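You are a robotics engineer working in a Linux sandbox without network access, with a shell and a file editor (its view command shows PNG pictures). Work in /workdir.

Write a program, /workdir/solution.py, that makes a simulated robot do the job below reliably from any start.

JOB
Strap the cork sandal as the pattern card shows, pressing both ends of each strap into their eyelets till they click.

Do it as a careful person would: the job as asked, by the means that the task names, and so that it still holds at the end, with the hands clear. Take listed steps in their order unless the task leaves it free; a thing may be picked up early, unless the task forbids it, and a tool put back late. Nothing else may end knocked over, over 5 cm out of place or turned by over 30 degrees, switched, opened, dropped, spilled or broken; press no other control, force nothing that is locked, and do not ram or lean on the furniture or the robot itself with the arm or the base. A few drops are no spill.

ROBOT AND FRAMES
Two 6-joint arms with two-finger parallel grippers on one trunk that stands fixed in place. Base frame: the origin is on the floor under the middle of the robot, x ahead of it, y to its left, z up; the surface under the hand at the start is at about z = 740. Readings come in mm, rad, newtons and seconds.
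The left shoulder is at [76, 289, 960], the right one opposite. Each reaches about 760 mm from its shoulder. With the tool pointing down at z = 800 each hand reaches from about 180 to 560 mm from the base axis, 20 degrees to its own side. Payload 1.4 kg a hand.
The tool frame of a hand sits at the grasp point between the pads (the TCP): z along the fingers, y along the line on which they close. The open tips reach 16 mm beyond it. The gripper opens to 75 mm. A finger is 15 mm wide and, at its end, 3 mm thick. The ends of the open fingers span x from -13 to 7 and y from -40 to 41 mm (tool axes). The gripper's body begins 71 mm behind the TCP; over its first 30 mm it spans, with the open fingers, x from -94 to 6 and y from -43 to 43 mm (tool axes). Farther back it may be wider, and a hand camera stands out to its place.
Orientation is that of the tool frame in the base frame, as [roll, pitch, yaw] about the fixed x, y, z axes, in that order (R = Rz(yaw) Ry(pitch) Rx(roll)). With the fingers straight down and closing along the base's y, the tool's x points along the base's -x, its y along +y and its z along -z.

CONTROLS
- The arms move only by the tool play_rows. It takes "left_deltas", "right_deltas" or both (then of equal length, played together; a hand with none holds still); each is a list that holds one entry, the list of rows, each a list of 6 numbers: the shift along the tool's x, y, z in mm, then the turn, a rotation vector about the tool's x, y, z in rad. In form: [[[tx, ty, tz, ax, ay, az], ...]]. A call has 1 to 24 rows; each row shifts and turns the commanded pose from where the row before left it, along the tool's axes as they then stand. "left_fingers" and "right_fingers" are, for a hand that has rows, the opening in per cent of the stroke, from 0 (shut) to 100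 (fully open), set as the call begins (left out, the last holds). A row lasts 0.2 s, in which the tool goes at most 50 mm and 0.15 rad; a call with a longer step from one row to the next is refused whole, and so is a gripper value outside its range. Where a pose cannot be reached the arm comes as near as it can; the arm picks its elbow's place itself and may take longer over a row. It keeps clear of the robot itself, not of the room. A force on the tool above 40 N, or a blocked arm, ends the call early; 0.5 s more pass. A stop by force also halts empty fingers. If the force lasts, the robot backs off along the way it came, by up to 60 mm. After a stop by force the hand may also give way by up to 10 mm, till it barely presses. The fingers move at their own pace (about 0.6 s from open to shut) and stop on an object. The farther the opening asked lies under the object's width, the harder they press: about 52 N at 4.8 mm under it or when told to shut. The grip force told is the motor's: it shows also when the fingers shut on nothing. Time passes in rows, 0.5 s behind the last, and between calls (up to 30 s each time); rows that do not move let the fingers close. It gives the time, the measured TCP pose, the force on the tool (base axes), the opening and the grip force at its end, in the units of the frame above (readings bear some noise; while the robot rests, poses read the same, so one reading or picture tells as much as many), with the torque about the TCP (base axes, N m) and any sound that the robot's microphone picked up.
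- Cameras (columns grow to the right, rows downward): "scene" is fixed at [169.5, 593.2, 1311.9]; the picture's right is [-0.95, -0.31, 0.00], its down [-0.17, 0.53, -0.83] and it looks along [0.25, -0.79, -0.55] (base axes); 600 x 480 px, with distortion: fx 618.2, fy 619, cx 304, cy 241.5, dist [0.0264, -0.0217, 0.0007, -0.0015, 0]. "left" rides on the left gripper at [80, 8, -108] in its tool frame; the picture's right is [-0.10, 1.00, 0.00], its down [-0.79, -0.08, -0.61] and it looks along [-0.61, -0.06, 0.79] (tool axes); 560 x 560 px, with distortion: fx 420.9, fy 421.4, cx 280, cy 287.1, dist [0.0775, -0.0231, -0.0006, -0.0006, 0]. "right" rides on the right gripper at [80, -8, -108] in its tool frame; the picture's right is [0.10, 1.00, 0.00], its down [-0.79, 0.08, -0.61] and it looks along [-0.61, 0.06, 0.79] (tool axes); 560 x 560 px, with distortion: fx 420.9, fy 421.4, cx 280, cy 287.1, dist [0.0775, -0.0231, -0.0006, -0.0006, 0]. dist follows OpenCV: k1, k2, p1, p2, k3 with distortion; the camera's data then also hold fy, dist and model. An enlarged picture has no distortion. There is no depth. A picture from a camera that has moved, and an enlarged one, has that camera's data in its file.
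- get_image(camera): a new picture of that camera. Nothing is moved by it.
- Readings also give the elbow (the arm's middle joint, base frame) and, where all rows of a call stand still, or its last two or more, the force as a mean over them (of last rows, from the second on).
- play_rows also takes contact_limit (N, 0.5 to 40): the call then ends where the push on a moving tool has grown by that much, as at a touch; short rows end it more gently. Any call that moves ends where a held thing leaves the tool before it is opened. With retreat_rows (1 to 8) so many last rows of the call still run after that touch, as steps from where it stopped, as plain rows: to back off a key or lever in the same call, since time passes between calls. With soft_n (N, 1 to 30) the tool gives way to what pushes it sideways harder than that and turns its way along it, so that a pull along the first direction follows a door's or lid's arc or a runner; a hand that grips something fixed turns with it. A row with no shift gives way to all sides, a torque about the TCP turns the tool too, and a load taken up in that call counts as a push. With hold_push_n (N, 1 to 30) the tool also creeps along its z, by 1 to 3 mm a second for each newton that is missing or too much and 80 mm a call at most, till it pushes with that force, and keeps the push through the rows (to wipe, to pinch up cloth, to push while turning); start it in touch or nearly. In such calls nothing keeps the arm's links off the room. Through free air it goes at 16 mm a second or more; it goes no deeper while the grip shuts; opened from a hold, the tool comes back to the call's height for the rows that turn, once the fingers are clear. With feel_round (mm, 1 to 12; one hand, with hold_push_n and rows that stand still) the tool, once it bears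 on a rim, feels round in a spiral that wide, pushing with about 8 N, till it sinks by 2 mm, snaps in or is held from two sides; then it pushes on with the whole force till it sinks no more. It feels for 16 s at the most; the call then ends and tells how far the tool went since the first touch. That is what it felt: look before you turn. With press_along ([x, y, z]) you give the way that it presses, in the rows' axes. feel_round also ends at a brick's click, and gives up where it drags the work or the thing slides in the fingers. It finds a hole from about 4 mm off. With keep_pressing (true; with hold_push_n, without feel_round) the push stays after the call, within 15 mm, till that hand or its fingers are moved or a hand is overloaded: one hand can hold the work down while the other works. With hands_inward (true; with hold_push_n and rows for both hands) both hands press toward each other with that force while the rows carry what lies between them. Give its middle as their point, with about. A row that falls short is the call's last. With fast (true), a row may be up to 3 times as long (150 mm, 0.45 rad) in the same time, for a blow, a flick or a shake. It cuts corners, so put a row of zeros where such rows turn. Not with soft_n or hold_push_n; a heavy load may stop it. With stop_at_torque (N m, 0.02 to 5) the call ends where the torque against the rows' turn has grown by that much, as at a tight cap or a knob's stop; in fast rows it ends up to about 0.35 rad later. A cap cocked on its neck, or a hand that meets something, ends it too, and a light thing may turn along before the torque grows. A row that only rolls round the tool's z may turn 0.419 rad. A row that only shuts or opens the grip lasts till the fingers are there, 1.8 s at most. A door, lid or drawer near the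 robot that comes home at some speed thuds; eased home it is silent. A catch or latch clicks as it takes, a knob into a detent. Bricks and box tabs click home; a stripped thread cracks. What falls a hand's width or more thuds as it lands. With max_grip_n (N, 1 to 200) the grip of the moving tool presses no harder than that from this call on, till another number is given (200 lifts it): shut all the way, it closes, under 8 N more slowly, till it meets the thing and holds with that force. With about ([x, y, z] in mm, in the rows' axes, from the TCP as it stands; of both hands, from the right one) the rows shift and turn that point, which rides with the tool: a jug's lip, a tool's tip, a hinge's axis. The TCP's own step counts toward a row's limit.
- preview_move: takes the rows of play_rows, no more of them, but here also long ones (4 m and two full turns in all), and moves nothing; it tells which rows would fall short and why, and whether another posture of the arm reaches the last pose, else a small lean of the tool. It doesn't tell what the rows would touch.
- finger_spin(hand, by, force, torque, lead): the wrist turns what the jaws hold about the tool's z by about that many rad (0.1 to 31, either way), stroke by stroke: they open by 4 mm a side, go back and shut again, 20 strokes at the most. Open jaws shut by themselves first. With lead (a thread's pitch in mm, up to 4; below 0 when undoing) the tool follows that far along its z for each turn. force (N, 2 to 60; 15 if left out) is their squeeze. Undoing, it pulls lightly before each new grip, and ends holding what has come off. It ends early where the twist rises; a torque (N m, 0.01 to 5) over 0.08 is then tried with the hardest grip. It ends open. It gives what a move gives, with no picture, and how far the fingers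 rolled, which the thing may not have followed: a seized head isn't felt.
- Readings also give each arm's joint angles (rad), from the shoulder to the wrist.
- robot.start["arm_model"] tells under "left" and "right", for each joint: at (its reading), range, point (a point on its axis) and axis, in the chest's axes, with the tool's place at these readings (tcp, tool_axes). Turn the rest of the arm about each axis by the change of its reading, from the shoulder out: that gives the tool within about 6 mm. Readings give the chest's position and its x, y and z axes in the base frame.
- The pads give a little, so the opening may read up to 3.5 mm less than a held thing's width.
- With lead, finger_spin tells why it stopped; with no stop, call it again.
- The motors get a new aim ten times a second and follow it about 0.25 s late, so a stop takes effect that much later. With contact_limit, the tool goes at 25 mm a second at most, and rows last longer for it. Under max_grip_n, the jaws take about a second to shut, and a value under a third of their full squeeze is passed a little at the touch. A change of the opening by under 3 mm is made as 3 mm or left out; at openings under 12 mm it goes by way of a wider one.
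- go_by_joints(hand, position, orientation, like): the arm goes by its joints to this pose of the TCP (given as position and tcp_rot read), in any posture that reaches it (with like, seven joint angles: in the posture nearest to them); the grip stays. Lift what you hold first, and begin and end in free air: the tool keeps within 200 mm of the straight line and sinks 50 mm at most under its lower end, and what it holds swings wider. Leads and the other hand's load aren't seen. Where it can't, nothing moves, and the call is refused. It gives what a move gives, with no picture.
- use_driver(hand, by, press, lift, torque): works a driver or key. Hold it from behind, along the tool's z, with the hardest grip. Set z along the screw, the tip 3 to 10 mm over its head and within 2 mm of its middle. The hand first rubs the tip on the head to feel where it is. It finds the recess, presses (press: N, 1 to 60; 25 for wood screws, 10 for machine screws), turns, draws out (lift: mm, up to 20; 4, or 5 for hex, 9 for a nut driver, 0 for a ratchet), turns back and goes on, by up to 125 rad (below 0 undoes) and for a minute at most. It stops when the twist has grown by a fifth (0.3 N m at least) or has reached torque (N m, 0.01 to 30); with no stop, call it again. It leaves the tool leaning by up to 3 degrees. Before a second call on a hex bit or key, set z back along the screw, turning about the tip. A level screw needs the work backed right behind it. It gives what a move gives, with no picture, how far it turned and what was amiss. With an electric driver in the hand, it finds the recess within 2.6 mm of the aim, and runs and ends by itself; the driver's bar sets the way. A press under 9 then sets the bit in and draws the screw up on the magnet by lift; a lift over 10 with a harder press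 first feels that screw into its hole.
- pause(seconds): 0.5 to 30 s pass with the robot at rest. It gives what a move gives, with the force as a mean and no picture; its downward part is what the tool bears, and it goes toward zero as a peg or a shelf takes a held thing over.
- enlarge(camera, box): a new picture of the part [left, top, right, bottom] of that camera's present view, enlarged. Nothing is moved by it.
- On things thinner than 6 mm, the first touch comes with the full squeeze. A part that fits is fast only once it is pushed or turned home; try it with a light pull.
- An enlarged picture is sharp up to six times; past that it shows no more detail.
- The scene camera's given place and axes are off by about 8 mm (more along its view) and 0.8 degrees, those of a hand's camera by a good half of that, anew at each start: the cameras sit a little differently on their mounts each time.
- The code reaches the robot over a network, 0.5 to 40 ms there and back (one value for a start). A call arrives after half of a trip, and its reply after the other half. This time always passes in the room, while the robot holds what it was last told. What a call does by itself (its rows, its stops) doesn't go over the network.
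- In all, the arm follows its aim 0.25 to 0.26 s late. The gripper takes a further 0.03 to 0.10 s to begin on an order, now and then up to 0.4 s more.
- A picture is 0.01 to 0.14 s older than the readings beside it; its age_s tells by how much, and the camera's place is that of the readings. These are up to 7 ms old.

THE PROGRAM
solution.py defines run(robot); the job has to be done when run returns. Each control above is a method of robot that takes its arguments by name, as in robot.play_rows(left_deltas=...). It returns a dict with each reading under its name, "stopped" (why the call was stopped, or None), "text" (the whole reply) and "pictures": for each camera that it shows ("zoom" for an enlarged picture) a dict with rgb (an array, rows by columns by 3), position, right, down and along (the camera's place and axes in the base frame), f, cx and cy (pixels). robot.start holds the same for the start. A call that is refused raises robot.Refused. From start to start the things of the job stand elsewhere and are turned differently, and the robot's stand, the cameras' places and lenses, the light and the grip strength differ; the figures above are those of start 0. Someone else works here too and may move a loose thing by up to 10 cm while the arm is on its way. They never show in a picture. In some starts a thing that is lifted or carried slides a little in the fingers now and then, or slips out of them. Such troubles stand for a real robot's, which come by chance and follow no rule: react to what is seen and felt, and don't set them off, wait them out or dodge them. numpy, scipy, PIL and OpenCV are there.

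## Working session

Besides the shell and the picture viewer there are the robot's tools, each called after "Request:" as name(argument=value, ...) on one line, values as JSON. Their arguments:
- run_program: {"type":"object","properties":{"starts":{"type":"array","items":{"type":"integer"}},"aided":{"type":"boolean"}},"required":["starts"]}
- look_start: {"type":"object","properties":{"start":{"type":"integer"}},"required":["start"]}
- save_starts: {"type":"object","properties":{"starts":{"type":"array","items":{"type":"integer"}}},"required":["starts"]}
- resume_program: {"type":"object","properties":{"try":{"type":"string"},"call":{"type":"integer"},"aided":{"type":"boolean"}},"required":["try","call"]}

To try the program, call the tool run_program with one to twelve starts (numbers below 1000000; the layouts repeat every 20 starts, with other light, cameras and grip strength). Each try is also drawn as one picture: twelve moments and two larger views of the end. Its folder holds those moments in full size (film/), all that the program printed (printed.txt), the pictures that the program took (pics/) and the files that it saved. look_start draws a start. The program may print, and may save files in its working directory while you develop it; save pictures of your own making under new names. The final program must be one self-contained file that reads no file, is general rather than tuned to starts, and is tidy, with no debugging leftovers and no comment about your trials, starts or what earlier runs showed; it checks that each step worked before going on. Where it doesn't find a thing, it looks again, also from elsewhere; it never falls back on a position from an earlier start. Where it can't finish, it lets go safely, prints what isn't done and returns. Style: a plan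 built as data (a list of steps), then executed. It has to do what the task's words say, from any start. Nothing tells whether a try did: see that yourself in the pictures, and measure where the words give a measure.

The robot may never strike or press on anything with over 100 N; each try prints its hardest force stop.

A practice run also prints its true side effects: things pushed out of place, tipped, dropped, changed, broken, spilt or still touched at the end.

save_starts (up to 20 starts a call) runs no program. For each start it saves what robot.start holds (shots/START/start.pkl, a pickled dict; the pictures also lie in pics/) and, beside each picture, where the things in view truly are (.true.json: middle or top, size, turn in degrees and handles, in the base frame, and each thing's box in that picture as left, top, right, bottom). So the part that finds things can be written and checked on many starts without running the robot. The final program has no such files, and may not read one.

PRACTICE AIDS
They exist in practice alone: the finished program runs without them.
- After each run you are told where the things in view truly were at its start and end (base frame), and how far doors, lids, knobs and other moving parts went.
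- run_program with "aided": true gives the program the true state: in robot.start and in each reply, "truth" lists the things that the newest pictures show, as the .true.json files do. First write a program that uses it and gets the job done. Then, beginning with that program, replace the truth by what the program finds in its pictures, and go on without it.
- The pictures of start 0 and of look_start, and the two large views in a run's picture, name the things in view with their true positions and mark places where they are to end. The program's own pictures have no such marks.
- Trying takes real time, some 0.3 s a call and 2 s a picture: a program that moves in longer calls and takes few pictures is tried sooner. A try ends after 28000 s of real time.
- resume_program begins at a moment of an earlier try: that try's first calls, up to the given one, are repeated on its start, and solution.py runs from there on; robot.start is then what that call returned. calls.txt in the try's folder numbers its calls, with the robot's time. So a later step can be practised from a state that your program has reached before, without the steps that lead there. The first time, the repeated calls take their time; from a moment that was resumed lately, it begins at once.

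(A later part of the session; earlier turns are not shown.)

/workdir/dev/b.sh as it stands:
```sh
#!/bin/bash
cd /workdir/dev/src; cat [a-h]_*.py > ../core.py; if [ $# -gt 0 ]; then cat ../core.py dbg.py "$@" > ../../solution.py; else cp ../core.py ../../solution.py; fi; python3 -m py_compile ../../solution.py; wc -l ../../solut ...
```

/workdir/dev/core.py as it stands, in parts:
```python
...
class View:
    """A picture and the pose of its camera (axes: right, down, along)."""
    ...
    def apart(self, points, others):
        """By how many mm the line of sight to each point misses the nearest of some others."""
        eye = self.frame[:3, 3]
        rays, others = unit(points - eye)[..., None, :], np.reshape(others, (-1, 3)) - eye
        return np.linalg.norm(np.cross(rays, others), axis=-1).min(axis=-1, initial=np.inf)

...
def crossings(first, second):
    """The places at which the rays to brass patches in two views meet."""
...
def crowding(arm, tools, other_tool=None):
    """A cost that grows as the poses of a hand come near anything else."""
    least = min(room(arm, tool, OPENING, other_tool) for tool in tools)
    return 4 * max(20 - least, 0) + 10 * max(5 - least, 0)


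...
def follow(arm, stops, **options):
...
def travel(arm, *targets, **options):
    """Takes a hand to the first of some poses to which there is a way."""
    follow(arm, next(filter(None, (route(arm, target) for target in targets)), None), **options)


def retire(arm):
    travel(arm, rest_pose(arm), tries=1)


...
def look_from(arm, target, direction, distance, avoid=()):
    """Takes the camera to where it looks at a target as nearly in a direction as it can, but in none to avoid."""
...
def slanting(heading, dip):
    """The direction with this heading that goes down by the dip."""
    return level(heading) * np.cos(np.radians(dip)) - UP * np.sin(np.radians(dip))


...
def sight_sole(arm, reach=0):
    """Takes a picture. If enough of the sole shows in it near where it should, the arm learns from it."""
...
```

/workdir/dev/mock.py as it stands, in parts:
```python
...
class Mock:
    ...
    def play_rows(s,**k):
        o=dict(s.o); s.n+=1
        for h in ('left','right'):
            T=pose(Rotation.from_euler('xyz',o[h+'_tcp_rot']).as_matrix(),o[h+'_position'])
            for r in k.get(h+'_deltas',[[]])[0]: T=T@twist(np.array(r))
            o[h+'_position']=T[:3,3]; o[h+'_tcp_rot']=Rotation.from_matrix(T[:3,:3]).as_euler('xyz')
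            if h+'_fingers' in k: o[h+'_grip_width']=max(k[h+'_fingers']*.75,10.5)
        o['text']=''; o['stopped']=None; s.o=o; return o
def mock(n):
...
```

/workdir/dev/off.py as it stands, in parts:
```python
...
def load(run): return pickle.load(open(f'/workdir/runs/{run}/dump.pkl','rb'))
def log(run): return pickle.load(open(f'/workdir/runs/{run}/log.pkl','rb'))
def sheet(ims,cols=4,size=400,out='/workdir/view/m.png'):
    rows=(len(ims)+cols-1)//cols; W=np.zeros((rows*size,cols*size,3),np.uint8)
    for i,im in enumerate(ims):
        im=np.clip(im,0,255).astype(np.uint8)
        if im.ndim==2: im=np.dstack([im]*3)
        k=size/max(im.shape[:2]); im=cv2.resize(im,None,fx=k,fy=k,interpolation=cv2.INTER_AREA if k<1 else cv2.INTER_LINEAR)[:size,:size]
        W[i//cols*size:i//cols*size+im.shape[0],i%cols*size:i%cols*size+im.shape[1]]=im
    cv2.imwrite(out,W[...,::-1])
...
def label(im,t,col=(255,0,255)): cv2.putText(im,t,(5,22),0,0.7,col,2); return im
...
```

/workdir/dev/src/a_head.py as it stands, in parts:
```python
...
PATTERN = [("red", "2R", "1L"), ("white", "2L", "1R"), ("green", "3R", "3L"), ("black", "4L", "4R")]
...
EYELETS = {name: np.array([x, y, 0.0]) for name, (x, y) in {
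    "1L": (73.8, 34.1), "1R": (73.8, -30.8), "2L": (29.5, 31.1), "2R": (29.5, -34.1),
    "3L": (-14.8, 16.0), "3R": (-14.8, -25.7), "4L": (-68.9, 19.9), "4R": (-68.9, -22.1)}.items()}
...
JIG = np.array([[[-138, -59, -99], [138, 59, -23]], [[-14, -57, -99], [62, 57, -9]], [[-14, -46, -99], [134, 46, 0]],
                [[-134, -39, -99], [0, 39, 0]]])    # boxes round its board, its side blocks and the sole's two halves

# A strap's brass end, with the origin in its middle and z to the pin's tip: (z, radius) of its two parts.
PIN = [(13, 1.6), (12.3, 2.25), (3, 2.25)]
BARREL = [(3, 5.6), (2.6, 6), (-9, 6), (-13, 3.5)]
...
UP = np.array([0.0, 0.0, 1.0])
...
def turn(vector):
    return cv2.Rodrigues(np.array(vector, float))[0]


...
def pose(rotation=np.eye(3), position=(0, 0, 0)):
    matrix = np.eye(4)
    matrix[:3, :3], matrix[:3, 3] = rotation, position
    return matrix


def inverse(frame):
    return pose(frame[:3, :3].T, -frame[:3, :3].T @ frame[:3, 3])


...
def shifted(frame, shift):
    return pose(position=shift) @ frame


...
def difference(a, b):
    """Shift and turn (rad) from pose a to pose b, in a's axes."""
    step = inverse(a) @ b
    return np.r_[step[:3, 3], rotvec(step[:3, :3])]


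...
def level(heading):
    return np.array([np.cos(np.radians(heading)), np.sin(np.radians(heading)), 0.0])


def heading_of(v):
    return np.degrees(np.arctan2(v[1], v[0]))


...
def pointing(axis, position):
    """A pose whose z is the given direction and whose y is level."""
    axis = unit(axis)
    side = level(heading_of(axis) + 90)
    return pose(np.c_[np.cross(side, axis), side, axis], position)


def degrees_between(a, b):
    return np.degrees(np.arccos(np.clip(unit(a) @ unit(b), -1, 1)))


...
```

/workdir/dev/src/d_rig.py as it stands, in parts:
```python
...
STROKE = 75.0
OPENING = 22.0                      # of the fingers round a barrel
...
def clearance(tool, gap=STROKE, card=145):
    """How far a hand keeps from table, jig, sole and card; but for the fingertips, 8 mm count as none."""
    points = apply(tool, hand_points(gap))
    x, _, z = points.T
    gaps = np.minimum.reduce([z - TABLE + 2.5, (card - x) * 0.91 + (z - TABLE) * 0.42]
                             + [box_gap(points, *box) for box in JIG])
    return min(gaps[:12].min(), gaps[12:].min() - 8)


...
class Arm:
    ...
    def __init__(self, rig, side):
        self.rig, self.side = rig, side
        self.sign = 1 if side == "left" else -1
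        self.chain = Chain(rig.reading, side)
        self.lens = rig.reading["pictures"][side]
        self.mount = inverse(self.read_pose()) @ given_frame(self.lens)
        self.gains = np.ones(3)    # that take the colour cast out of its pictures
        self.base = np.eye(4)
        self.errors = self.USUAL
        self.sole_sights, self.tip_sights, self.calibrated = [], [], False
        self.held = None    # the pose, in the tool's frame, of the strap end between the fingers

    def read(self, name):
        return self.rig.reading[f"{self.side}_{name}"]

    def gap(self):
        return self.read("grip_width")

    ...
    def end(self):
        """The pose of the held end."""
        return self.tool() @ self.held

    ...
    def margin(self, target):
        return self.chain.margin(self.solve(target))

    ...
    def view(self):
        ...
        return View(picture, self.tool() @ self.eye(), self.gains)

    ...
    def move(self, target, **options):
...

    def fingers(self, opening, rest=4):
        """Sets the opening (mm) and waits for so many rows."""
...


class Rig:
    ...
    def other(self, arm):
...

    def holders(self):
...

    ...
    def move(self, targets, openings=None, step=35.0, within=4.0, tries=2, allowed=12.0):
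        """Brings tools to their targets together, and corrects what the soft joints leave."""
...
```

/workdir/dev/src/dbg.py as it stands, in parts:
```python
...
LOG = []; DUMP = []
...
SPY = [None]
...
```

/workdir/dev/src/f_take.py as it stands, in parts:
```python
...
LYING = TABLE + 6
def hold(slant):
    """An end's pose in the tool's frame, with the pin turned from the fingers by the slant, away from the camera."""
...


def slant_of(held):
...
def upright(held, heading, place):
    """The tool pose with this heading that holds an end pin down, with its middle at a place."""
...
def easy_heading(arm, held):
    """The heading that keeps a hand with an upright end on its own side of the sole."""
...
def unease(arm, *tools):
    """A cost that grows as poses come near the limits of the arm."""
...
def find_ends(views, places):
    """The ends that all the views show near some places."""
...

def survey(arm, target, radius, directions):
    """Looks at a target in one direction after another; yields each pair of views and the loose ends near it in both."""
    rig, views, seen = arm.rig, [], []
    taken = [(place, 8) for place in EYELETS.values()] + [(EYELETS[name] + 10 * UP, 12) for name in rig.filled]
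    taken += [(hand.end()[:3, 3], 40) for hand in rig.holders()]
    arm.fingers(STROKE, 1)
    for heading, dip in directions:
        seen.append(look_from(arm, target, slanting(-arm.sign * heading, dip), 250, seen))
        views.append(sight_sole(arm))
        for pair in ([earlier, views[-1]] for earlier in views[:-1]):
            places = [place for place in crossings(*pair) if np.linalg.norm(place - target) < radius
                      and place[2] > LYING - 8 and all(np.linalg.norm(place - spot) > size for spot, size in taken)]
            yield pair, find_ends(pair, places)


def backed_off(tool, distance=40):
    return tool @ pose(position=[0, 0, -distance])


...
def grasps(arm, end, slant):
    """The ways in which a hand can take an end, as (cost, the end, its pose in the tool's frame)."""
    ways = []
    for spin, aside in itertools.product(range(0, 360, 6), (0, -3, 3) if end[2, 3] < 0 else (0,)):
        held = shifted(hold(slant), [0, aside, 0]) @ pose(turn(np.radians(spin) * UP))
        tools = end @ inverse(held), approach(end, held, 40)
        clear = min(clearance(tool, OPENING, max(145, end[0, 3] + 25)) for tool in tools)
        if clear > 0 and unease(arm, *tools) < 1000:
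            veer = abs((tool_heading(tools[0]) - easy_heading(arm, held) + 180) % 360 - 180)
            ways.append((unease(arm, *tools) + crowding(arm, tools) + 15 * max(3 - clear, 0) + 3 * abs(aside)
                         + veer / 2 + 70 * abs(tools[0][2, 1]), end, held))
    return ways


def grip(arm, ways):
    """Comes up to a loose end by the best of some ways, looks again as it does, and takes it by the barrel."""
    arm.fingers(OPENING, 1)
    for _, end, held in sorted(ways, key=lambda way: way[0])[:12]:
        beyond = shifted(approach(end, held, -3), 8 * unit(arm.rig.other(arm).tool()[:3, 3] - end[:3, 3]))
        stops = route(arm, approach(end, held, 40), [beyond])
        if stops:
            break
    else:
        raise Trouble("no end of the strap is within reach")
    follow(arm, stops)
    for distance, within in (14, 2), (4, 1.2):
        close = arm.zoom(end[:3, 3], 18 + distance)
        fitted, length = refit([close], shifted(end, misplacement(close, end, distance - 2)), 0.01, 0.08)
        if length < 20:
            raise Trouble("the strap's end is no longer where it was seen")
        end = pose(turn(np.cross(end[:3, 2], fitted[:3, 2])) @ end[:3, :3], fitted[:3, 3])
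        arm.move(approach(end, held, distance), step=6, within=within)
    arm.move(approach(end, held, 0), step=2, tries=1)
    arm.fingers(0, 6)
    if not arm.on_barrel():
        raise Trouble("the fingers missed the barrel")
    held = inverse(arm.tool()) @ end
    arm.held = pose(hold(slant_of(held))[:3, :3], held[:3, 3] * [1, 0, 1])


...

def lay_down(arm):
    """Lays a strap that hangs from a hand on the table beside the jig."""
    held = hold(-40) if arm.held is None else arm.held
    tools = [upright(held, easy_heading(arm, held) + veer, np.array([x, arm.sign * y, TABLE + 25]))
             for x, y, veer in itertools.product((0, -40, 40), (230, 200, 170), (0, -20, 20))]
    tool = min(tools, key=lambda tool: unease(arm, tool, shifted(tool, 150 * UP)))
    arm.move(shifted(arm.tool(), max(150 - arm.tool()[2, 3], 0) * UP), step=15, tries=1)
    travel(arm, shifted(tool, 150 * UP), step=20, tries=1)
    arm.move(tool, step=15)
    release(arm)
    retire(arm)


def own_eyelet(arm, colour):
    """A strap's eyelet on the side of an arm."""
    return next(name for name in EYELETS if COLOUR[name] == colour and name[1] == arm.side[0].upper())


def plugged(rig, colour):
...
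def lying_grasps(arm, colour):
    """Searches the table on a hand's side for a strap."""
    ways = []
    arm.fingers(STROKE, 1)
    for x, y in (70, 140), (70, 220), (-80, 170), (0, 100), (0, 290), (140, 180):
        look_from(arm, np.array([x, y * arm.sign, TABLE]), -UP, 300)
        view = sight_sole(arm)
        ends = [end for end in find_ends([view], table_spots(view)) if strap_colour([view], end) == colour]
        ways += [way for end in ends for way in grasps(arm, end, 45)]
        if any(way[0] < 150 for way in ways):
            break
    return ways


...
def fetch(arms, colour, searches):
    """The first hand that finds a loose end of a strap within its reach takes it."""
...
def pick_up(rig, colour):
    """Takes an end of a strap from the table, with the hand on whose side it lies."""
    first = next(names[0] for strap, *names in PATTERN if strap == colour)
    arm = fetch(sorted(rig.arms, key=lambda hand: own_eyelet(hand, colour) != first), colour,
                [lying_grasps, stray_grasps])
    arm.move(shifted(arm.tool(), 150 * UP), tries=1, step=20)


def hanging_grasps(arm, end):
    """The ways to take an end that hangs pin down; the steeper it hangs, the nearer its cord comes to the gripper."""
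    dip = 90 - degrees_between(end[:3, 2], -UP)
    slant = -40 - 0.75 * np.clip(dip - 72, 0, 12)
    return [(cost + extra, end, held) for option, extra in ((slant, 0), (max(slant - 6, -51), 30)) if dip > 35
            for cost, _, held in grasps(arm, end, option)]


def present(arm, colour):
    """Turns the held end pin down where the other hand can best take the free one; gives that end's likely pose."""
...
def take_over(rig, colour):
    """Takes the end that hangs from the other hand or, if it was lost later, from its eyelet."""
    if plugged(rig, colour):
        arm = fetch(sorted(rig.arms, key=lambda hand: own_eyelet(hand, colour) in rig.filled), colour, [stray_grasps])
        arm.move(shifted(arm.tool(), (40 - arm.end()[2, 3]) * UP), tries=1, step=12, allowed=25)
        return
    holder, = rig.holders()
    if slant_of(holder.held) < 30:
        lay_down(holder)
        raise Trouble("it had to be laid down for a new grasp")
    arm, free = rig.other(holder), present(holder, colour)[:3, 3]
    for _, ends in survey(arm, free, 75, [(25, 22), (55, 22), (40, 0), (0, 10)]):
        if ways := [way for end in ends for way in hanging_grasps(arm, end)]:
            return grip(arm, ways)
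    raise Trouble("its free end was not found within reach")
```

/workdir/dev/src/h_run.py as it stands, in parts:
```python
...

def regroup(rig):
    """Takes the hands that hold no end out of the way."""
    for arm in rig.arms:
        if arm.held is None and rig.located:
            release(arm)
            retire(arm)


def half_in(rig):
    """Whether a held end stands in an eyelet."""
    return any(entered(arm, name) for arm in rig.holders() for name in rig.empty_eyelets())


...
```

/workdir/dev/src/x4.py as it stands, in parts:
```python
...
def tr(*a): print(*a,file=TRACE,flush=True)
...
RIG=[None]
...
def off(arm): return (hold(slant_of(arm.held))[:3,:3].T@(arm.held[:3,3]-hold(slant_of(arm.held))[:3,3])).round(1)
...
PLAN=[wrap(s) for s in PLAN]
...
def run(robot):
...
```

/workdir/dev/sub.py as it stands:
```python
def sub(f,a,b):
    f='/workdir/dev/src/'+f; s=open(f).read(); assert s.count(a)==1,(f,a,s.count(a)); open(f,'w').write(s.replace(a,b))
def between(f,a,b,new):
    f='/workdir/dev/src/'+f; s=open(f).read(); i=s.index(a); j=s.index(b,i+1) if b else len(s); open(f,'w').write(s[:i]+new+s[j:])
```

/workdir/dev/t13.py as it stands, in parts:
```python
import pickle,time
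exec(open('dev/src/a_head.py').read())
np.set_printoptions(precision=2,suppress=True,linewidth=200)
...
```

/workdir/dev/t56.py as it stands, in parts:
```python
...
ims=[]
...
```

```bash
cd /workdir && python3 - <<'E'
exec(open('/workdir/dev/sub.py').read())
sub('a_head.py','''                [[-134, -39, -99], [0, 39, 0]]])    # boxes round its board, its side blocks and the sole's two halves
''','''                [[-134, -39, -99], [0, 39, 0]]])    # boxes round its board, its side blocks and the sole's two halves
NEIGHBOURS = np.array([[[-300, 250, -99], [300, 900, 12]],
                       [[-300, -900, -99], [300, -310, 15]]])    # and round the other work on the bench
''')
sub('d_rig.py','''    """How far a hand keeps from table, jig, sole and card; but for the fingertips, 8 mm count as none."""''',
'''    """How far a hand keeps from the table and what stands on it; but for the fingertips, 8 mm count as none."""''')
sub('d_rig.py','''for box in JIG])''','''for box in (*JIG, *NEIGHBOURS)])''')
sub('d_rig.py','''        self.held = None    # the pose, in the tool's frame, of the strap end between the fingers
''','''        self.held = None    # the pose, in the tool's frame, of the strap end between the fingers
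        self.tried = []     # the tool poses of the grasps that have failed since the last good one
''')
between('f_take.py','def survey(','def backed_off(','''def survey(arm, target, radius, directions):
    """Looks at a target in one direction after another. Yields each pair of views and the loose ends in both."""
    def loose(place, pair):
        return (np.linalg.norm(place - target) < radius and place[2] > LYING - 8
                and np.linalg.norm(place - list(EYELETS.values()), axis=1).min() > 8
                and min(view.apart(place, taken) for view in pair) > 22)

    rig, views, seen = arm.rig, [], []
    taken = [EYELETS[name] + 7 * UP for name in rig.filled] + [hand.end()[:3, 3] for hand in rig.holders()]
    arm.fingers(STROKE, 1)
    for heading, dip in directions:
        seen.append(look_from(arm, target, slanting(-arm.sign * heading, dip), 250, seen))
        views.append(sight_sole(arm))
        for pair in ([earlier, views[-1]] for earlier in views[:-1]):
            yield pair, find_ends(pair, [place for place in crossings(*pair) if loose(place, pair)])


''')
sub('f_take.py','''            ways.append((unease(arm, *tools) + crowding(arm, tools) + 15 * max(3 - clear, 0) + 3 * abs(aside)
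                         + veer / 2 + 70 * abs(tools[0][2, 1]), end, held))''',
'''            failures = sum(np.linalg.norm(difference(tools[0], tool) * np.repeat([1, 60], 3)) < 40 for tool in arm.tried)
            ways.append((unease(arm, *tools) + crowding(arm, tools) + 15 * max(3 - clear, 0) + 3 * abs(aside)
                         + veer / 2 + 70 * abs(tools[0][2, 1]) + 80 * failures, end, held))''')
sub('f_take.py','''    follow(arm, stops)
    for distance, within''','''    arm.tried.append(end @ inverse(held))
    follow(arm, stops)
    for distance, within''')
sub('f_take.py','''    held = inverse(arm.tool()) @ end
    arm.held = pose(hold(slant_of(held))[:3, :3], held[:3, 3] * [1, 0, 1])
''','''    held = inverse(arm.tool()) @ end
    arm.held, arm.tried = pose(hold(slant_of(held))[:3, :3], held[:3, 3] * [1, 0, 1]), []
''')
between('f_take.py','def lay_down(','def own_eyelet(','''def lay_down(arm):
    """Draws a strap that hangs from a hand out along the table beside the jig, and lets go."""
    held, ways = hold(45) if arm.held is None else arm.held, []
    for heading, dip, y, spin in itertools.product(range(0, 360, 15), (0, 15, 30, 45), (120, 160), (0, np.pi)):
        place = np.array([-10, arm.sign * y, LYING + 6 + dip / 5]) + [70, 30, 0] * level(heading)
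        tool = pointing(slanting(heading, dip), place) @ pose(turn(spin * UP)) @ inverse(held)
        stops = [shifted(tool, height * UP - height / 3 * level(heading)) for height in (200, 0)]
        if abs(level(heading)[1]) < 0.6 and clearance(tool, OPENING) > 4:
            ways.append((unease(arm, *stops) + crowding(arm, stops) + dip + 60 * abs(level(heading)[1]), *stops))
    _, above, tool = min(ways, key=lambda way: way[0])
    arm.move(shifted(arm.tool(), max(170 - arm.tool()[2, 3], 0) * UP), step=15, tries=1)
    travel(arm, above, step=20, tries=1)
    arm.move(tool, step=12)
    release(arm)
    retire(arm)


''')
sub('f_take.py','''    arm, free = rig.other(holder), present(holder, colour)[:3, 3]
    for _, ends in survey(arm, free, 75, [(25, 22), (55, 22), (40, 0), (0, 10)]):
        if ways := [way for end in ends for way in hanging_grasps(arm, end)]:
''','''    arm, free = rig.other(holder), present(holder, colour)
    for _, ends in survey(arm, free[:3, 3], 75, [(25, 22), (55, 22), (40, 0), (0, 10), (75, 30)]):
        if ways := [way for end in ends if degrees_between(end[:3, 2], free[:3, 2]) < 20
                    for way in hanging_grasps(arm, end)]:
''')
sub('f_take.py','''(max(slant - 6, -51), 30)) if dip > 35
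''','''(max(slant - 6, -51), 30))
''')
between('h_run.py','def regroup(','def half_in(','''def regroup(rig):
    """Takes the hands that hold no end out of the way; one that has caught a slipping strap lays it down."""
    for arm in rig.arms:
        if arm.held is None and rig.located:
            if 2 < arm.gap() < 13 and arm.tool()[2, 3] > 60 and not rig.holders() and len(rig.filled) % 2 == 0:
                lay_down(arm)
            release(arm)
            retire(arm)


''')
E
dev/b.sh && cat > dev/t53.py <<'E'
exec(open('/workdir/dev/mock.py').read())
for n in [int(a) for a in sys.argv[1:]]:
    rig,c,ends=mock(n); s='%2d %s'%(n,c[:2])
    for col,A,B in PATTERN:
        a=rig.left if A[1]=='L' else rig.right
        s+=' %s %s'%(col[0],[int(min([w[0] for w in grasps(a,end,45)],default=-1)) for end in ends(col)])
    for a in rig.arms:
        for sl in (45,-42):
            a.fingers(0); a.held=hold(sl); a.move(upright(a.held,easy_heading(a,a.held),np.array([-60,a.sign*50,150.])))
            _rel=release
            def release(arm):
                global s
                e=arm.end(); s+=' |%s%d h%d d%d %s m%.2f'%(arm.side[0],sl,heading_of(e[:3,2]),np.degrees(np.arcsin(-e[2,2])),e[:2,3].round().astype(int),arm.margin(arm.tool())); _rel(arm)
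            try: lay_down(a)
            except Trouble as t: s+=' FAIL %s'%t; a.held=None; retire(a)
            release=_rel
    print(s)
E
python3 dev/t53.py $(seq 0 19)
```

```text
1645 ../../solution.py
 0 [335. -69.] r [-1, 74] w [-1, 41] g [-1, 36] b [-1, 28] |l45 h0 d0 [ 60 120] m0.66 |l-42 h30 d30 [ 51 135] m0.32 |r45 h0 d0 [  60 -120] m0.43 |r-42 h-179 d45 [ -80 -160] m0.70
 1 [385.  31.] r [-1, 79] w [-1, 38] g [-1, 40] b [-1, 57] |l45 h0 d0 [ 60 120] m0.69 |l-42 h179 d44 [-80 160] m0.61 |r45 h0 d0 [  60 -120] m0.65 |r-42 h-30 d15 [  51 -175] m0.13
 2 [ 485 -119] r [-1, 36] w [-1, 36] g [-1, 48] b [-1, 37] |l45 h0 d0 [ 60 120] m0.41 |l-42 h30 d15 [ 51 175] m0.12 |r45 h0 d0 [  60 -120] m0.61 FAIL the right hand has no free way
 3 [ 435. -119.] r [-1, 35] w [-1, 30] g [-1, 39] b [-1, 44] |l45 h0 d0 [ 60 120] m0.49 |l-42 h30 d15 [ 51 175] m0.21 |r45 h0 d0 [  60 -120] m0.68 FAIL the right hand has no free way
 4 [435. -69.] r [-1, 37] w [-1, 48] g [-1, 40] b [-1, 38] |l45 h0 d0 [ 60 120] m0.55 |l-42 h30 d15 [ 51 175] m0.11 |r45 h0 d0 [  60 -120] m0.66 FAIL the right hand has no free way
 5 [435. -19.] r [-1, 43] w [-1, 31] g [-1, 38] b [-1, 35] |l45 h0 d0 [ 60 120] m0.60 |l-42 h30 d30 [ 51 135] m0.04 |r45 h0 d0 [  60 -120] m0.63 FAIL a pose is out of reach
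 6 [385. -69.] r [-1, 33] w [-1, 43] g [-1, 29] b [-1, 38] |l45 h0 d0 [ 60 120] m0.61 |l-42 h30 d15 [ 51 175] m0.22 |r45 h0 d0 [  60 -120] m0.62 |r-42 h-179 d44 [ -80 -160] m0.63
 7 [335.  31.] r [-1, 31] w [-1, 22] g [37, -1] b [-1, 38] |l45 h0 d0 [ 60 120] m0.51 |l-42 h179 d44 [-80 160] m0.68 |r45 h0 d0 [  60 -120] m0.69 |r-42 h-30 d30 [  51 -135] m0.25
 8 [ 435. -119.] r [-1, 35] w [-1, 39] g [-1, 30] b [-1, 54] |l45 h0 d0 [ 60 120] m0.49 |l-42 h30 d15 [ 51 175] m0.21 |r45 h0 d0 [  60 -120] m0.68 FAIL the right hand has no free way
 9 [435.  31.] r [-1, 72] w [-1, 30] g [-1, 42] b [-1, 35] |l45 h0 d0 [ 60 120] m0.64 FAIL the left hand has no free way |r45 h0 d0 [  60 -120] m0.59 |r-42 h-30 d30 [  51 -135] m0.07
10 [335. -69.] r [-1, 48] w [-1, 41] g [-1, 31] b [-1, 45] |l45 h0 d0 [ 60 120] m0.66 |l-42 h30 d30 [ 51 135] m0.32 |r45 h0 d0 [  60 -120] m0.42 |r-42 h-179 d45 [ -80 -160] m0.70
11 [335. -69.] r [-1, 47] w [219, 20] g [-1, 33] b [-1, 40] |l45 h0 d0 [ 60 120] m0.66 |l-42 h30 d30 [ 51 135] m0.32 |r45 h0 d0 [  60 -120] m0.43 |r-42 h-179 d45 [ -80 -160] m0.70
12 [ 485 -119] r [-1, 45] w [-1, 37] g [-1, 30] b [-1, 41] |l45 h0 d0 [ 60 120] m0.41 |l-42 h30 d15 [ 51 175] m0.12 |r45 h0 d0 [  60 -120] m0.61 FAIL the right hand has no free way
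13 [335. -69.] r [-1, 86] w [-1, 31] g [-1, 27] b [-1, 32] |l45 h0 d0 [ 60 120] m0.66 |l-42 h30 d30 [ 51 135] m0.32 |r45 h0 d0 [  60 -120] m0.42 |r-42 h-179 d44 [ -80 -160] m0.70
14 [385. -69.] r [-1, 47] w [-1, 21] g [-1, 33] b [-1, 31] |l45 h0 d0 [ 60 120] m0.61 |l-42 h30 d15 [ 51 175] m0.22 |r45 h0 d0 [  60 -120] m0.62 |r-42 h-179 d44 [ -80 -160] m0.63
15 [385.  31.] r [-1, 37] w [-1, 71] g [-1, 31] b [-1, 35] |l45 h0 d0 [ 60 120] m0.69 |l-42 h179 d44 [-80 160] m0.61 |r45 h0 d0 [  60 -120] m0.65 |r-42 h-30 d15 [  51 -175] m0.13
16 [385 -69] r [-1, 36] w [-1, 24] g [-1, 44] b [-1, 51] |l45 h0 d0 [ 60 120] m0.61 |l-42 h30 d15 [ 51 175] m0.22 |r45 h0 d0 [  60 -120] m0.62 |r-42 h-179 d44 [ -80 -160] m0.63
17 [385. -69.] r [-1, 32] w [-1, 16] g [-1, 30] b [-1, 51] |l45 h0 d0 [ 60 120] m0.61 |l-42 h30 d15 [ 51 175] m0.21 |r45 h0 d0 [  60 -120] m0.62 |r-42 h-179 d44 [ -80 -160] m0.63
18 [435.  31.] r [-1, 47] w [-1, 33] g [-1, 48] b [-1, 41] |l45 h0 d0 [ 60 120] m0.64 FAIL the left hand has no free way |r45 h0 d0 [  60 -120] m0.59 |r-42 h-30 d30 [  51 -135] m0.07
19 [ 435. -119.] r [-1, 42] w [-1, 33] g [-1, 47] b [-1, 29] |l45 h0 d0 [ 60 120] m0.49 |l-42 h30 d15 [ 51 175] m0.21 |r45 h0 d0 [  60 -120] m0.68 FAIL the right hand has no free way
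```

```bash
cd /workdir && python3 - <<'E'
exec(open('/workdir/dev/sub.py').read())
between('f_take.py','def lay_down(','def own_eyelet(','''def lay_down(arm):
    """Draws a strap that hangs from a hand out along the table beside the jig, and lets go."""
    held, ways = hold(45) if arm.held is None else arm.held, []
    for heading, dip, y, spin in itertools.product((0, -15, 15, 180, 165, -165), range(0, 61, 15), (130, 170), (0, 1)):
        along = level(heading)
        place = np.array([-40, arm.sign * y, LYING + 6 + dip / 5]) + [80, 50, 0] * along
        tool = pointing(slanting(heading, dip), place) @ pose(turn(spin * np.pi * UP)) @ inverse(held)
        above = shifted(tool, 160 * UP - 50 * along)
        if clearance(tool, OPENING) > 4:
            ways.append((unease(arm, above, tool) + crowding(arm, [tool]) + dip + 60 * abs(along[1]), above, tool))
    _, above, tool = min(ways, key=lambda way: way[0])
    arm.move(shifted(arm.tool(), max(150 - arm.tool()[2, 3], 0) * UP), step=15, tries=1)
    travel(arm, above, step=20, tries=1)
    arm.move(tool, step=12)
    release(arm)
    retire(arm)


''')
sub('f_take.py','''        ways += [way for end in ends for way in grasps(arm, end, 45)]
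''','''        ways += [way for end in ends for slant in (45, 90, -90) for way in grasps(arm, end, slant)]
''')
sub('f_take.py','''+ 80 * failures, end, held))''','''+ 80 * failures + 300 * (abs(slant) > 60), end, held))''')
sub('f_take.py','''    if slant_of(holder.held) < 30:''','''    if abs(slant_of(holder.held) - 45) > 15:''')
E
dev/b.sh; sed -i 's/for sl in (45,-42)/for sl in (45,-42,90,-90)/; s/a.move(upright(a.held,easy_heading(a,a.held),np.array(\[-60,a.sign\*50,150.\])))/a.move(upright(a.held,easy_heading(a,a.held),np.array([-60,a.sign*50,150.])) if abs(sl)<60 else pose(facing(30,0),[-30,a.sign*150,120]))/' dev/t53.py; python3 dev/t53.py 0 1 2 3 5 7 9 | cut -c1-20,60-
```

```text
1646 ../../solution.py
 0 [335. -69.] r [-1|l45 h0 d0 [ 40 130] m0.69 |l-42 h179 d45 [-120  170] m0.66 |l90 h0 d0 [ 40 130] m0.43 |l-90 h-179 d0 [-120  130] m0.63 |r45 h0 d0 [  40 -130] m0.33 |r-42 h165 d45 [-117 -117] m0.59 |r90 h0 d0 [  40 -130] m0.55 |r-90 h-179 d0 [-120 -130] m0.55
 1 [385.  31.] r [-1|l45 h0 d0 [ 40 130] m0.60 |l-42 h179 d44 [-120  170] m0.67 |l90 h0 d0 [ 40 130] m0.43 |l-90 h179 d0 [-120  130] m0.67 |r45 h0 d0 [  40 -130] m0.69 |r-42 h-179 d44 [-120 -170] m0.63 |r90 h0 d0 [  40 -170] m0.42 |r-90 h-179 d0 [-120 -130] m0.61
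 2 [ 485 -119] r [-1|l45 h0 d0 [ 40 130] m0.46 |l-42 h179 d59 [-120  170] m0.50 FAIL a pose is out of reach FAIL a pose is out of reach |r45 h0 d0 [  40 -130] m0.64 |r-42 h-179 d59 [-120 -130] m0.64 |r90 h0 d0 [  40 -170] m0.23 |r-90 h179 d0 [-120 -170] m0.56
 3 [ 435. -119.] r [] |l45 h0 d0 [ 40 130] m0.53 |l-42 h179 d59 [-120  130] m0.51 |l90 h0 d0 [ 40 170] m0.17 |l-90 h179 d0 [-120  170] m0.49 |r45 h0 d0 [  40 -130] m0.67 |r-42 h-179 d44 [-120 -170] m0.62 |r90 h0 d0 [  40 -170] m0.37 |r-90 h179 d0 [-120 -130] m0.64
 5 [435. -19.] r [-1|l45 h0 d0 [ 40 130] m0.64 |l-42 h179 d59 [-120  130] m0.63 |l90 h0 d0 [ 40 170] m0.31 |l-90 h-179 d0 [-120  170] m0.59 |r45 h0 d0 [  40 -130] m0.67 |r-42 h-179 d44 [-120 -170] m0.59 |r90 h0 d0 [  40 -170] m0.34 |r-90 h179 d0 [-120 -130] m0.59
 7 [335.  31.] r [-1|l45 h0 d0 [ 40 130] m0.42 |l-42 h179 d45 [-120  130] m0.68 |l90 h0 d0 [ 40 130] m0.53 |l-90 h179 d0 [-120  130] m0.63 |r45 h0 d0 [  40 -130] m0.60 |r-42 h-179 d45 [-120 -130] m0.66 |r90 h0 d0 [  40 -130] m0.48 |r-90 h-179 d0 [-120 -130] m0.67
 9 [435.  31.] r [-1|l45 h0 d0 [ 40 130] m0.67 |l-42 h179 d44 [-120  170] m0.60 |l90 h0 d0 [ 40 170] m0.35 |l-90 h-179 d0 [-120  130] m0.60 |r45 h0 d0 [  40 -130] m0.62 |r-42 h-179 d59 [-120 -130] m0.62 |r90 h0 d0 [  40 -170] m0.30 |r-90 h-179 d0 [-120 -170] m0.58
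```

```bash
cd /workdir && python3 - <<'E'
exec(open('/workdir/dev/sub.py').read())
sub('f_take.py','''def lay_down(arm):''','''def lift(arm, height):
    """Raises a hand straight up to a height, or as near to it as the arm reaches."""
    tools = [shifted(arm.tool(), rise * UP) for rise in np.linspace(0, max(height - arm.tool()[2, 3], 0), 10)]
    arm.move(max(tools, key=lambda tool: tool[2, 3] - 1000 * (arm.margin(tool) < 0.02)), step=18, tries=1, allowed=25)


def lay_down(arm):''')
sub('f_take.py','''    arm.move(shifted(arm.tool(), max(150 - arm.tool()[2, 3], 0) * UP), step=15, tries=1)
    travel(arm, above''','''    lift(arm, 150)
    travel(arm, above''')
sub('f_take.py','''    arm = fetch(sorted(rig.arms, key=lambda hand: own_eyelet(hand, colour) != first), colour,
                [lying_grasps, stray_grasps])
    arm.move(shifted(arm.tool(), 150 * UP), tries=1, step=20)
''','''    arms = sorted(rig.arms, key=lambda hand: own_eyelet(hand, colour) != first)
    lift(fetch(arms, colour, [lying_grasps, stray_grasps]), 130)
''')
sub('f_take.py','''        arm = fetch(sorted(rig.arms, key=lambda hand: own_eyelet(hand, colour) in rig.filled), colour, [stray_grasps])
        arm.move(shifted(arm.tool(), (40 - arm.end()[2, 3]) * UP), tries=1, step=12, allowed=25)
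        return
''','''        arms = sorted(rig.arms, key=lambda hand: own_eyelet(hand, colour) in rig.filled)
        return lift(fetch(arms, colour, [stray_grasps]), 50)
''')
E
cat > dev/res.py <<'E'
"""usage: res.py run call_of_state 'faults' ['stop expr']  -> builds a solution that resumes with the saved rig state"""
import sys,pickle,base64,zlib,subprocess
exec(open('/workdir/dev/off.py').read())
run_,n,faults=sys.argv[1],int(sys.argv[2]),sys.argv[3]; stop=sys.argv[4] if len(sys.argv)>4 else 'None'
D=load(run_); L=log(run_)
st=[d for d in D if d['name']=='state' and d['n']==n][-1]
start=dict(L[0][2]); start['pictures']={k:{**p,'rgb':np.zeros(p['rgb'].shape,np.uint8)} for k,p in start['pictures'].items()}
last=[o for nm,k,o in L[1:n+1] if 'left_position' in o and nm!='preview_move'][-1]
for a in st['arms'].values():
    for v,_,_ in a['tip_sights']: v['rgb']=v['rgb'][:1,:1]
blob=base64.b64encode(zlib.compress(pickle.dumps((start,last,st),protocol=4))).decode()
open('/workdir/dev/src/x5.py','w').write('''
import base64,zlib
START,LAST,ST=pickle.loads(zlib.decompress(base64.b64decode(%r)))
FAULTS=%s
STOP=%s
_Rig=Rig
def V(d):
    v=View.__new__(View); v.rgb=d['rgb'].astype(np.float32); v.frame=d['frame'].copy(); v.focal=d['focal']; v.centre=d['centre']; v.dist=d['dist']; return v
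class Rig(_Rig):
    def __init__(s,robot):
        robot.start=START; LOG[0]=('start',{},START); _Rig.__init__(s,robot); s.reading=LAST; s.located=True; s.filled=set(ST['filled']); RIG[0]=s
        for a in s.arms:
            a.__dict__.update(ST['arms'][a.side]); a.calibrated=True; a.tip_sights=[(V(v),p,q) for v,p,q in a.tip_sights]
    def play(s,rows,openings=None):
        if FAULTS and FAULTS[0][0](s,SPY[0].n):
            _,side=FAULTS.pop(0); tr('FAULT',side,SPY[0].n)
            for f in (40,0): s.robot.play_rows(**{side+'_deltas':[[[0]*6]*5],side+'_fingers':f})
        _Rig.play(s,rows,openings)
if STOP: PLAN=PLAN[:3+4*STOP]
'''%(blob,faults,stop))
subprocess.run(['/workdir/dev/b.sh','x4.py','x5.py'])
E
python3 dev/res.py 033_start50 558 '[]'; grep -n "^558 \|^557 " runs/033_start50/calls.txt
```

```text
1737 ../../solution.py
557:557 605.0 s play_rows
558:558 607.2 s play_rows
```

Request:
resume_program(try="runs/033_start50", call=558, aided=true)

```text
start 50: the program ran to its end; ended at 757 s after 122 calls; force stops 0; side effects: none; picture: runs/034_start50/film.png
truly, at the start (base frame, mm): red strap middle [344.0, -162.0, 744.0]; red strap end middle [265.0, -168.0, 746.0], turned -85.0 degrees; red strap end middle [422.0, -155.0, 746.0], turned -85.0 degrees; white strap middle [363.0, 111.0, 744.0]; white strap end middle [276.0, 125.0, 746.0], turned -99.0 degrees; white strap end middle [450.0, 98.0, 746.0], turned -99.0 degrees; green strap middle [302.0, -255.0, 744.0]; green strap end middle [398.0, -276.0, 746.0], turned -103.0 degrees; black strap middle [325.0, 19.0, 743.0]; black strap end middle [214.0, 14.0, 746.0], turned -88.0 degrees; black strap end middle [435.0, 23.0, 746.0], turned -88.0 degrees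; cork sandal sole middle [335.0, -69.0, 760.0], turned 0.0 degrees; heel tip middle [246.0, 214.0, 762.0], turned -180.0 degrees; heel plate middle [324.0, 214.0, 759.0], turned -180.0 degrees; heel block middle [370.0, -430.0, 762.0], turned -90.0 degrees; block heel middle [399.0, 214.0, 764.0], turned -180.0 degrees
truly, at the end (base frame, mm): red strap middle [391.0, -68.0, 812.0]; red strap end middle [408.0, -34.0, 775.0], turned -139.0 degrees; red strap end middle [365.0, -102.0, 775.0], turned -158.0 degrees; white strap middle [390.0, -69.0, 818.0]; white strap end middle [409.0, -99.0, 775.0], turned -42.0 degrees; white strap end middle [364.0, -37.0, 775.0], turned -5.0 degrees; green strap middle [325.0, -68.0, 826.0]; green strap end middle [320.0, -52.0, 775.0], turned -154.0 degrees; green strap end middle [321.0, -95.0, 775.0], turned -155.0 degrees; black strap middle [262.0, -81.0, 831.0]; black strap end middle [266.0, -91.0, 775.0], turned -25.0 degrees; black strap end middle [266.0, -49.0, 775.0], turned -34.0 degrees; unsoled court shoe middle [325.0, 421.0, 830.0], turned -180.0 degrees; cork filler middle [257.0, 302.0, 759.0], turned -180.0 degrees; heel tip middle [246.0, 214.0, 762.0], turned -180.0 degrees; rubber tread middle [387.0, 302.0, 760.0], turned -180.0 degrees
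All straps are in.
122 calls
```

```bash
cd /workdir && cat runs/034_start50/trace.txt | grep -v '^   '; python3 dev/res.py 033_start50 558 "[(lambda r,n:n>=6,'left'),(lambda r,n:len(r.holders())==2,'left'),(lambda r,n:len(r.filled)%2==1 and len(r.holders())==1,'right')]"
```

```text
32 take the black strap's other end [('left', 10.2, 45, [0.9, 0.0, -0.3]), ('right', 10.2, -48, [0.3, 0.0, 0.1])] t 648.4 14
  38 4L pred [ 8.5 15.8  9.7] tip [ 9.  16.7 11.1] [-0. -1.] [ 0. 44.] [2 1] ([7.9, 18.1, 11.0], 0)
  42 4L pred [0.2 0.1 3.2] tip [0.6 0.2 3.4] [1. 0.] [ 0. 45.] [1 2] ([-0.1, 1.1, 3.0], 1)
  57 press 4L 15 True 14 [-0.2 -0.7 -2.1] [ 0.6 -0.1 -9.8]
  77 press 4L 20 True 14 [ 0.1  0.  -9.9] [  1.1   1.4 -10.7]
81 press the black strap's first end in [('right', 10.6, -48, [0.3, 0.0, 0.1])] t 709.9 17
  89 4R pred [-0.9 -1.  10.2] tip [-0.9 -2.3 10.3] [ 1. -0.] [18. 39.] [1 1] ([-1.1, -1.9, 10.0], 1)
  95 4R pred [-0.5 -0.4  3.6] tip [-1.2  0.   3.5] [ 0. -0.] [17. 31.] [1 1] ([-1.1, 0.1, 3.0], 0)
  99 4R pred [ 0.1 -0.9  3. ] tip [ 0.2 -1.   3.3] [ 0. -0.] [24. 33.] [1 1] ([-0.1, -0.9, 3.0], 0)
  116 press 4R 15 True 16 [-0.8  0.5 -2.9] [ -0.6  -0.4 -10.3]
122 press the black strap's other end in [] t 757.0 19
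1737 ../../solution.py
```

Request:
resume_program(try="runs/033_start50", call=558, aided=true)

```text
start 50: the program ran to its end; ended at 915 s after 241 calls; force stops 0; side effects: none; picture: runs/035_start50/film.png
truly, at the start (base frame, mm): red strap middle [344.0, -162.0, 744.0]; red strap end middle [265.0, -168.0, 746.0], turned -85.0 degrees; red strap end middle [422.0, -155.0, 746.0], turned -85.0 degrees; white strap middle [363.0, 111.0, 744.0]; white strap end middle [276.0, 125.0, 746.0], turned -99.0 degrees; white strap end middle [450.0, 98.0, 746.0], turned -99.0 degrees; green strap middle [302.0, -255.0, 744.0]; green strap end middle [398.0, -276.0, 746.0], turned -103.0 degrees; black strap middle [325.0, 19.0, 743.0]; black strap end middle [214.0, 14.0, 746.0], turned -88.0 degrees; black strap end middle [435.0, 23.0, 746.0], turned -88.0 degrees; cork sandal sole middle [335.0, -69.0, 760.0], turned 0.0 degrees; heel tip middle [246.0, 214.0, 762.0], turned -180.0 degrees; heel plate middle [324.0, 214.0, 759.0], turned -180.0 degrees; heel block middle [370.0, -430.0, 762.0], turned -90.0 degrees; block heel middle [399.0, 214.0, 764.0], turned -180.0 degrees
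truly, at the end (base frame, mm): red strap middle [391.0, -67.0, 812.0]; red strap end middle [408.0, -34.0, 775.0], turned -137.0 degrees; red strap end middle [364.0, -102.0, 775.0], turned -156.0 degrees; white strap middle [389.0, -68.0, 818.0]; white strap end middle [408.0, -99.0, 775.0], turned -43.0 degrees; white strap end middle [364.0, -36.0, 775.0], turned -6.0 degrees; green strap middle [324.0, -67.0, 826.0]; green strap end middle [319.0, -52.0, 775.0], turned -153.0 degrees; green strap end middle [320.0, -94.0, 775.0], turned -155.0 degrees; black strap middle [272.0, 125.0, 750.0]; black strap end middle [361.0, 98.0, 746.0], turned 124.0 degrees; unsoled court shoe middle [325.0, 421.0, 830.0], turned -180.0 degrees; cork filler middle [257.0, 302.0, 759.0], turned -180.0 degrees; heel tip middle [246.0, 214.0, 762.0], turned -180.0 degrees; rubber tread middle [387.0, 302.0, 760.0], turned -180.0 degrees; parts board middle [325.0, 262.0, 752.0], turned -90.0 degrees
Could not take the black strap's other end: the end slipped from the left hand
Could not take the black strap's other end: it had to be laid down for a new grasp
Could not take the black strap's other end: its free end was not found within reach
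Could not take the black strap's other end: its free end was not found within reach
Could not take the black strap's other end: it had to be laid down for a new grasp
Could not take the black strap's other end: it had to be laid down for a new grasp
Not done: eyelet 4L (black), eyelet 4R (black)
241 calls
```

```bash
cd /workdir && cat runs/035_start50/trace.txt | grep -v '^   '; cat > dev/t54.py <<'E'
exec(open('/workdir/dev/off.py').read())
run,lo,hi=sys.argv[1].split(':'); col=sys.argv[2]; ims=[]
def truths(d,run,colour=''):
    c=np.array([t['centre'] for _,_,o in log(run) for t in (o.get('truth') or []) if t['name']=='cork sandal sole'][0])+[0,0,12]
    return [(np.array(t['centre'])-c,t.get('tilt')) for t in d['truth'] if t['name'].endswith(colour+' strap end')]
for d in load(run):
    if d['name']=='find_ends' and int(lo)<=d['n']<=int(hi):
        print(d['n'],len(d['args'][0]),[np.round(p).astype(int).tolist() for p in d['args'][1]],'->',[(e[:3,3].round().tolist(),int(heading_of(e[:3,2])),int(np.degrees(np.arcsin(-e[2,2])))) for e in d['out']],'truth',[(t[0].round().tolist(),t[1]) for t in truths(d,run,col)])
        if not ims or ims[-1][0]!=d['n']: ims.append((d['n'],label(d['args'][0][-1]['rgb'].copy(),str(d['n']))))
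sheet([i[1] for i in ims[:16]],4,400)
E
python3 dev/t54.py 035_start50:0:300 black
```

```text
FAULT left 6
FAILED the end slipped from the left hand
9 take the black strap's other end [] t 625.0 8
47 pick up the black strap [('left', 10.6, 90, [1.9, 0.0, -0.4])] t 666.3 15
FAILED it had to be laid down for a new grasp
55 take the black strap's other end [] t 678.9 16
78 pick up the black strap [('left', 10.2, 44, [1.9, 0.0, -1.6])] t 704.8 17
FAILED its free end was not found within reach
102 take the black strap's other end [('left', 10.2, 44, [1.9, 0.0, -1.6])] t 742.3 32
FAILED its free end was not found within reach
130 take the black strap's other end [('left', 10.2, 44, [1.9, 0.0, -1.6])] t 786.0 48
178 pick up the black strap [('left', 10.9, 90, [-0.2, 0.0, 0.2])] t 842.6 57
FAILED it had to be laid down for a new grasp
186 take the black strap's other end [] t 854.8 57
224 pick up the black strap [('left', 10.9, 90, [0.4, 0.0, 0.3])] t 894.3 66
FAILED it had to be laid down for a new grasp
233 take the black strap's other end [] t 907.1 66
21 1 [[70, 91, -26], [-14, 290, -26]] -> [([72.0, 94.0, -26.0], 68, 0)] truth [([69.0, 94.0, -26.0], 69)]
24 1 [[-14, 286, -26]] -> [] truth [([69.0, 94.0, -26.0], 69)]
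27 1 [[70, 91, -26], [-5, 286, -26]] -> [([71.0, 94.0, -26.0], 81, 0), ([-17.0, 285.0, -26.0], -118, 0)] truth [([69.0, 94.0, -26.0], 69)]
30 1 [[68, 91, -26], [-17, 292, -26]] -> [([70.0, 94.0, -26.0], 74, 0), ([-16.0, 306.0, -26.0], 161, 0)] truth [([69.0, 94.0, -26.0], 69)]
33 1 [[-12, 282, -26]] -> [] truth [([69.0, 94.0, -26.0], 69)]
36 1 [[-17, 288, -26]] -> [] truth [([69.0, 94.0, -26.0], 69)]
67 1 [[31, 167, -26], [-14, 290, -26]] -> [([33.0, 168.0, -26.0], 22, 0)] truth [([32.0, 169.0, -26.0], 90)]
93 2 [] -> [] truth [([-114.0, 80.0, 72.0], 8), ([-31.0, 55.0, 185.0], 2)]
96 2 [] -> [] truth [([-114.0, 80.0, 72.0], 8), ([-31.0, 55.0, 185.0], 2)]
96 2 [] -> [] truth [([-114.0, 80.0, 72.0], 8), ([-31.0, 55.0, 185.0], 2)]
99 2 [] -> [] truth [([-31.0, 55.0, 185.0], 2)]
99 2 [] -> [] truth [([-31.0, 55.0, 185.0], 2)]
99 2 [] -> [] truth [([-31.0, 55.0, 185.0], 2)]
102 2 [] -> [] truth [([-114.0, 80.0, 72.0], 8), ([-31.0, 55.0, 185.0], 2)]
102 2 [] -> [] truth [([-114.0, 80.0, 72.0], 8), ([-31.0, 55.0, 185.0], 2)]
102 2 [] -> [] truth [([-114.0, 80.0, 72.0], 8), ([-31.0, 55.0, 185.0], 2)]
102 2 [] -> [] truth [([-114.0, 80.0, 72.0], 8), ([-31.0, 55.0, 185.0], 2)]
121 2 [] -> [] truth [([-110.0, 78.0, 69.0], 7), ([-30.0, 55.0, 184.0], 1)]
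124 2 [] -> [] truth [([-110.0, 78.0, 69.0], 7), ([-30.0, 55.0, 184.0], 1)]
124 2 [] -> [] truth [([-110.0, 78.0, 69.0], 7), ([-30.0, 55.0, 184.0], 1)]
127 2 [] -> [] truth [([-30.0, 55.0, 184.0], 1)]
127 2 [] -> [] truth [([-30.0, 55.0, 184.0], 1)]
127 2 [] -> [] truth [([-30.0, 55.0, 184.0], 1)]
130 2 [] -> [] truth [([-109.0, 76.0, 67.0], 7), ([-30.0, 55.0, 184.0], 1)]
130 2 [] -> [] truth [([-109.0, 76.0, 67.0], 7), ([-30.0, 55.0, 184.0], 1)]
130 2 [] -> [] truth [([-109.0, 76.0, 67.0], 7), ([-30.0, 55.0, 184.0], 1)]
130 2 [] -> [] truth [([-109.0, 76.0, 67.0], 7), ([-30.0, 55.0, 184.0], 1)]
151 1 [[27, 128, -26], [-15, 290, -26]] -> [([29.0, 130.0, -26.0], 49, 0)] truth [([-168.0, 174.0, -26.0], 90), ([27.0, 131.0, -26.0], 91)]
154 1 [[36, 139, -26], [-14, 286, -26]] -> [([-18.0, 273.0, -26.0], -4, 0)] truth [([-168.0, 174.0, -26.0], 90), ([27.0, 131.0, -26.0], 91)]
157 1 [[-166, 172, -26], [-6, 287, -26]] -> [([-167.0, 173.0, -26.0], 152, 0)] truth [([-168.0, 174.0, -26.0], 90), ([27.0, 131.0, -26.0], 91)]
160 1 [[-161, 167, -26], [-159, 173, -26], [25, 128, -26], [-19, 292, -26]] -> [([27.0, 130.0, -26.0], 49, 0)] truth [([-168.0, 174.0, -26.0], 90), ([27.0, 131.0, -26.0], 91)]
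163 1 [[29, 133, -26], [-12, 282, -26]] -> [] truth [([-168.0, 174.0, -26.0], 90), ([27.0, 131.0, -26.0], 91)]
166 1 [[29, 127, -26], [-17, 288, -26]] -> [([30.0, 129.0, -26.0], 50, 0)] truth [([-168.0, 174.0, -26.0], 90), ([27.0, 131.0, -26.0], 91)]
198 1 [[29, 168, -26], [-14, 290, -26]] -> [([30.0, 170.0, -26.0], 44, 0)] truth [([-163.0, 228.0, -26.0], 89), ([29.0, 170.0, -26.0], 90)]
201 1 [[28, 167, -26], [-15, 286, -26]] -> [([30.0, 169.0, -26.0], 44, 0)] truth [([-163.0, 228.0, -26.0], 89), ([29.0, 170.0, -26.0], 90)]
204 1 [[-161, 226, -26], [29, 168, -26], [-6, 288, -26]] -> [([-162.0, 227.0, -26.0], 155, 0), ([31.0, 170.0, -26.0], 44, 0)] truth [([-163.0, 228.0, -26.0], 89), ([29.0, 170.0, -26.0], 90)]
207 1 [[28, 167, -26], [-16, 291, -26]] -> [([30.0, 169.0, -26.0], 43, 0), ([-16.0, 305.0, -26.0], 160, 0)] truth [([-163.0, 228.0, -26.0], 89), ([29.0, 170.0, -26.0], 90)]
210 1 [[26, 167, -26], [-13, 282, -26]] -> [([28.0, 169.0, -26.0], 43, 0)] truth [([-163.0, 228.0, -26.0], 89), ([29.0, 170.0, -26.0], 90)]
213 1 [[30, 167, -26], [-16, 287, -26]] -> [([31.0, 169.0, -26.0], 44, 0)] truth [([-163.0, 228.0, -26.0], 89), ([29.0, 170.0, -26.0], 90)]
```

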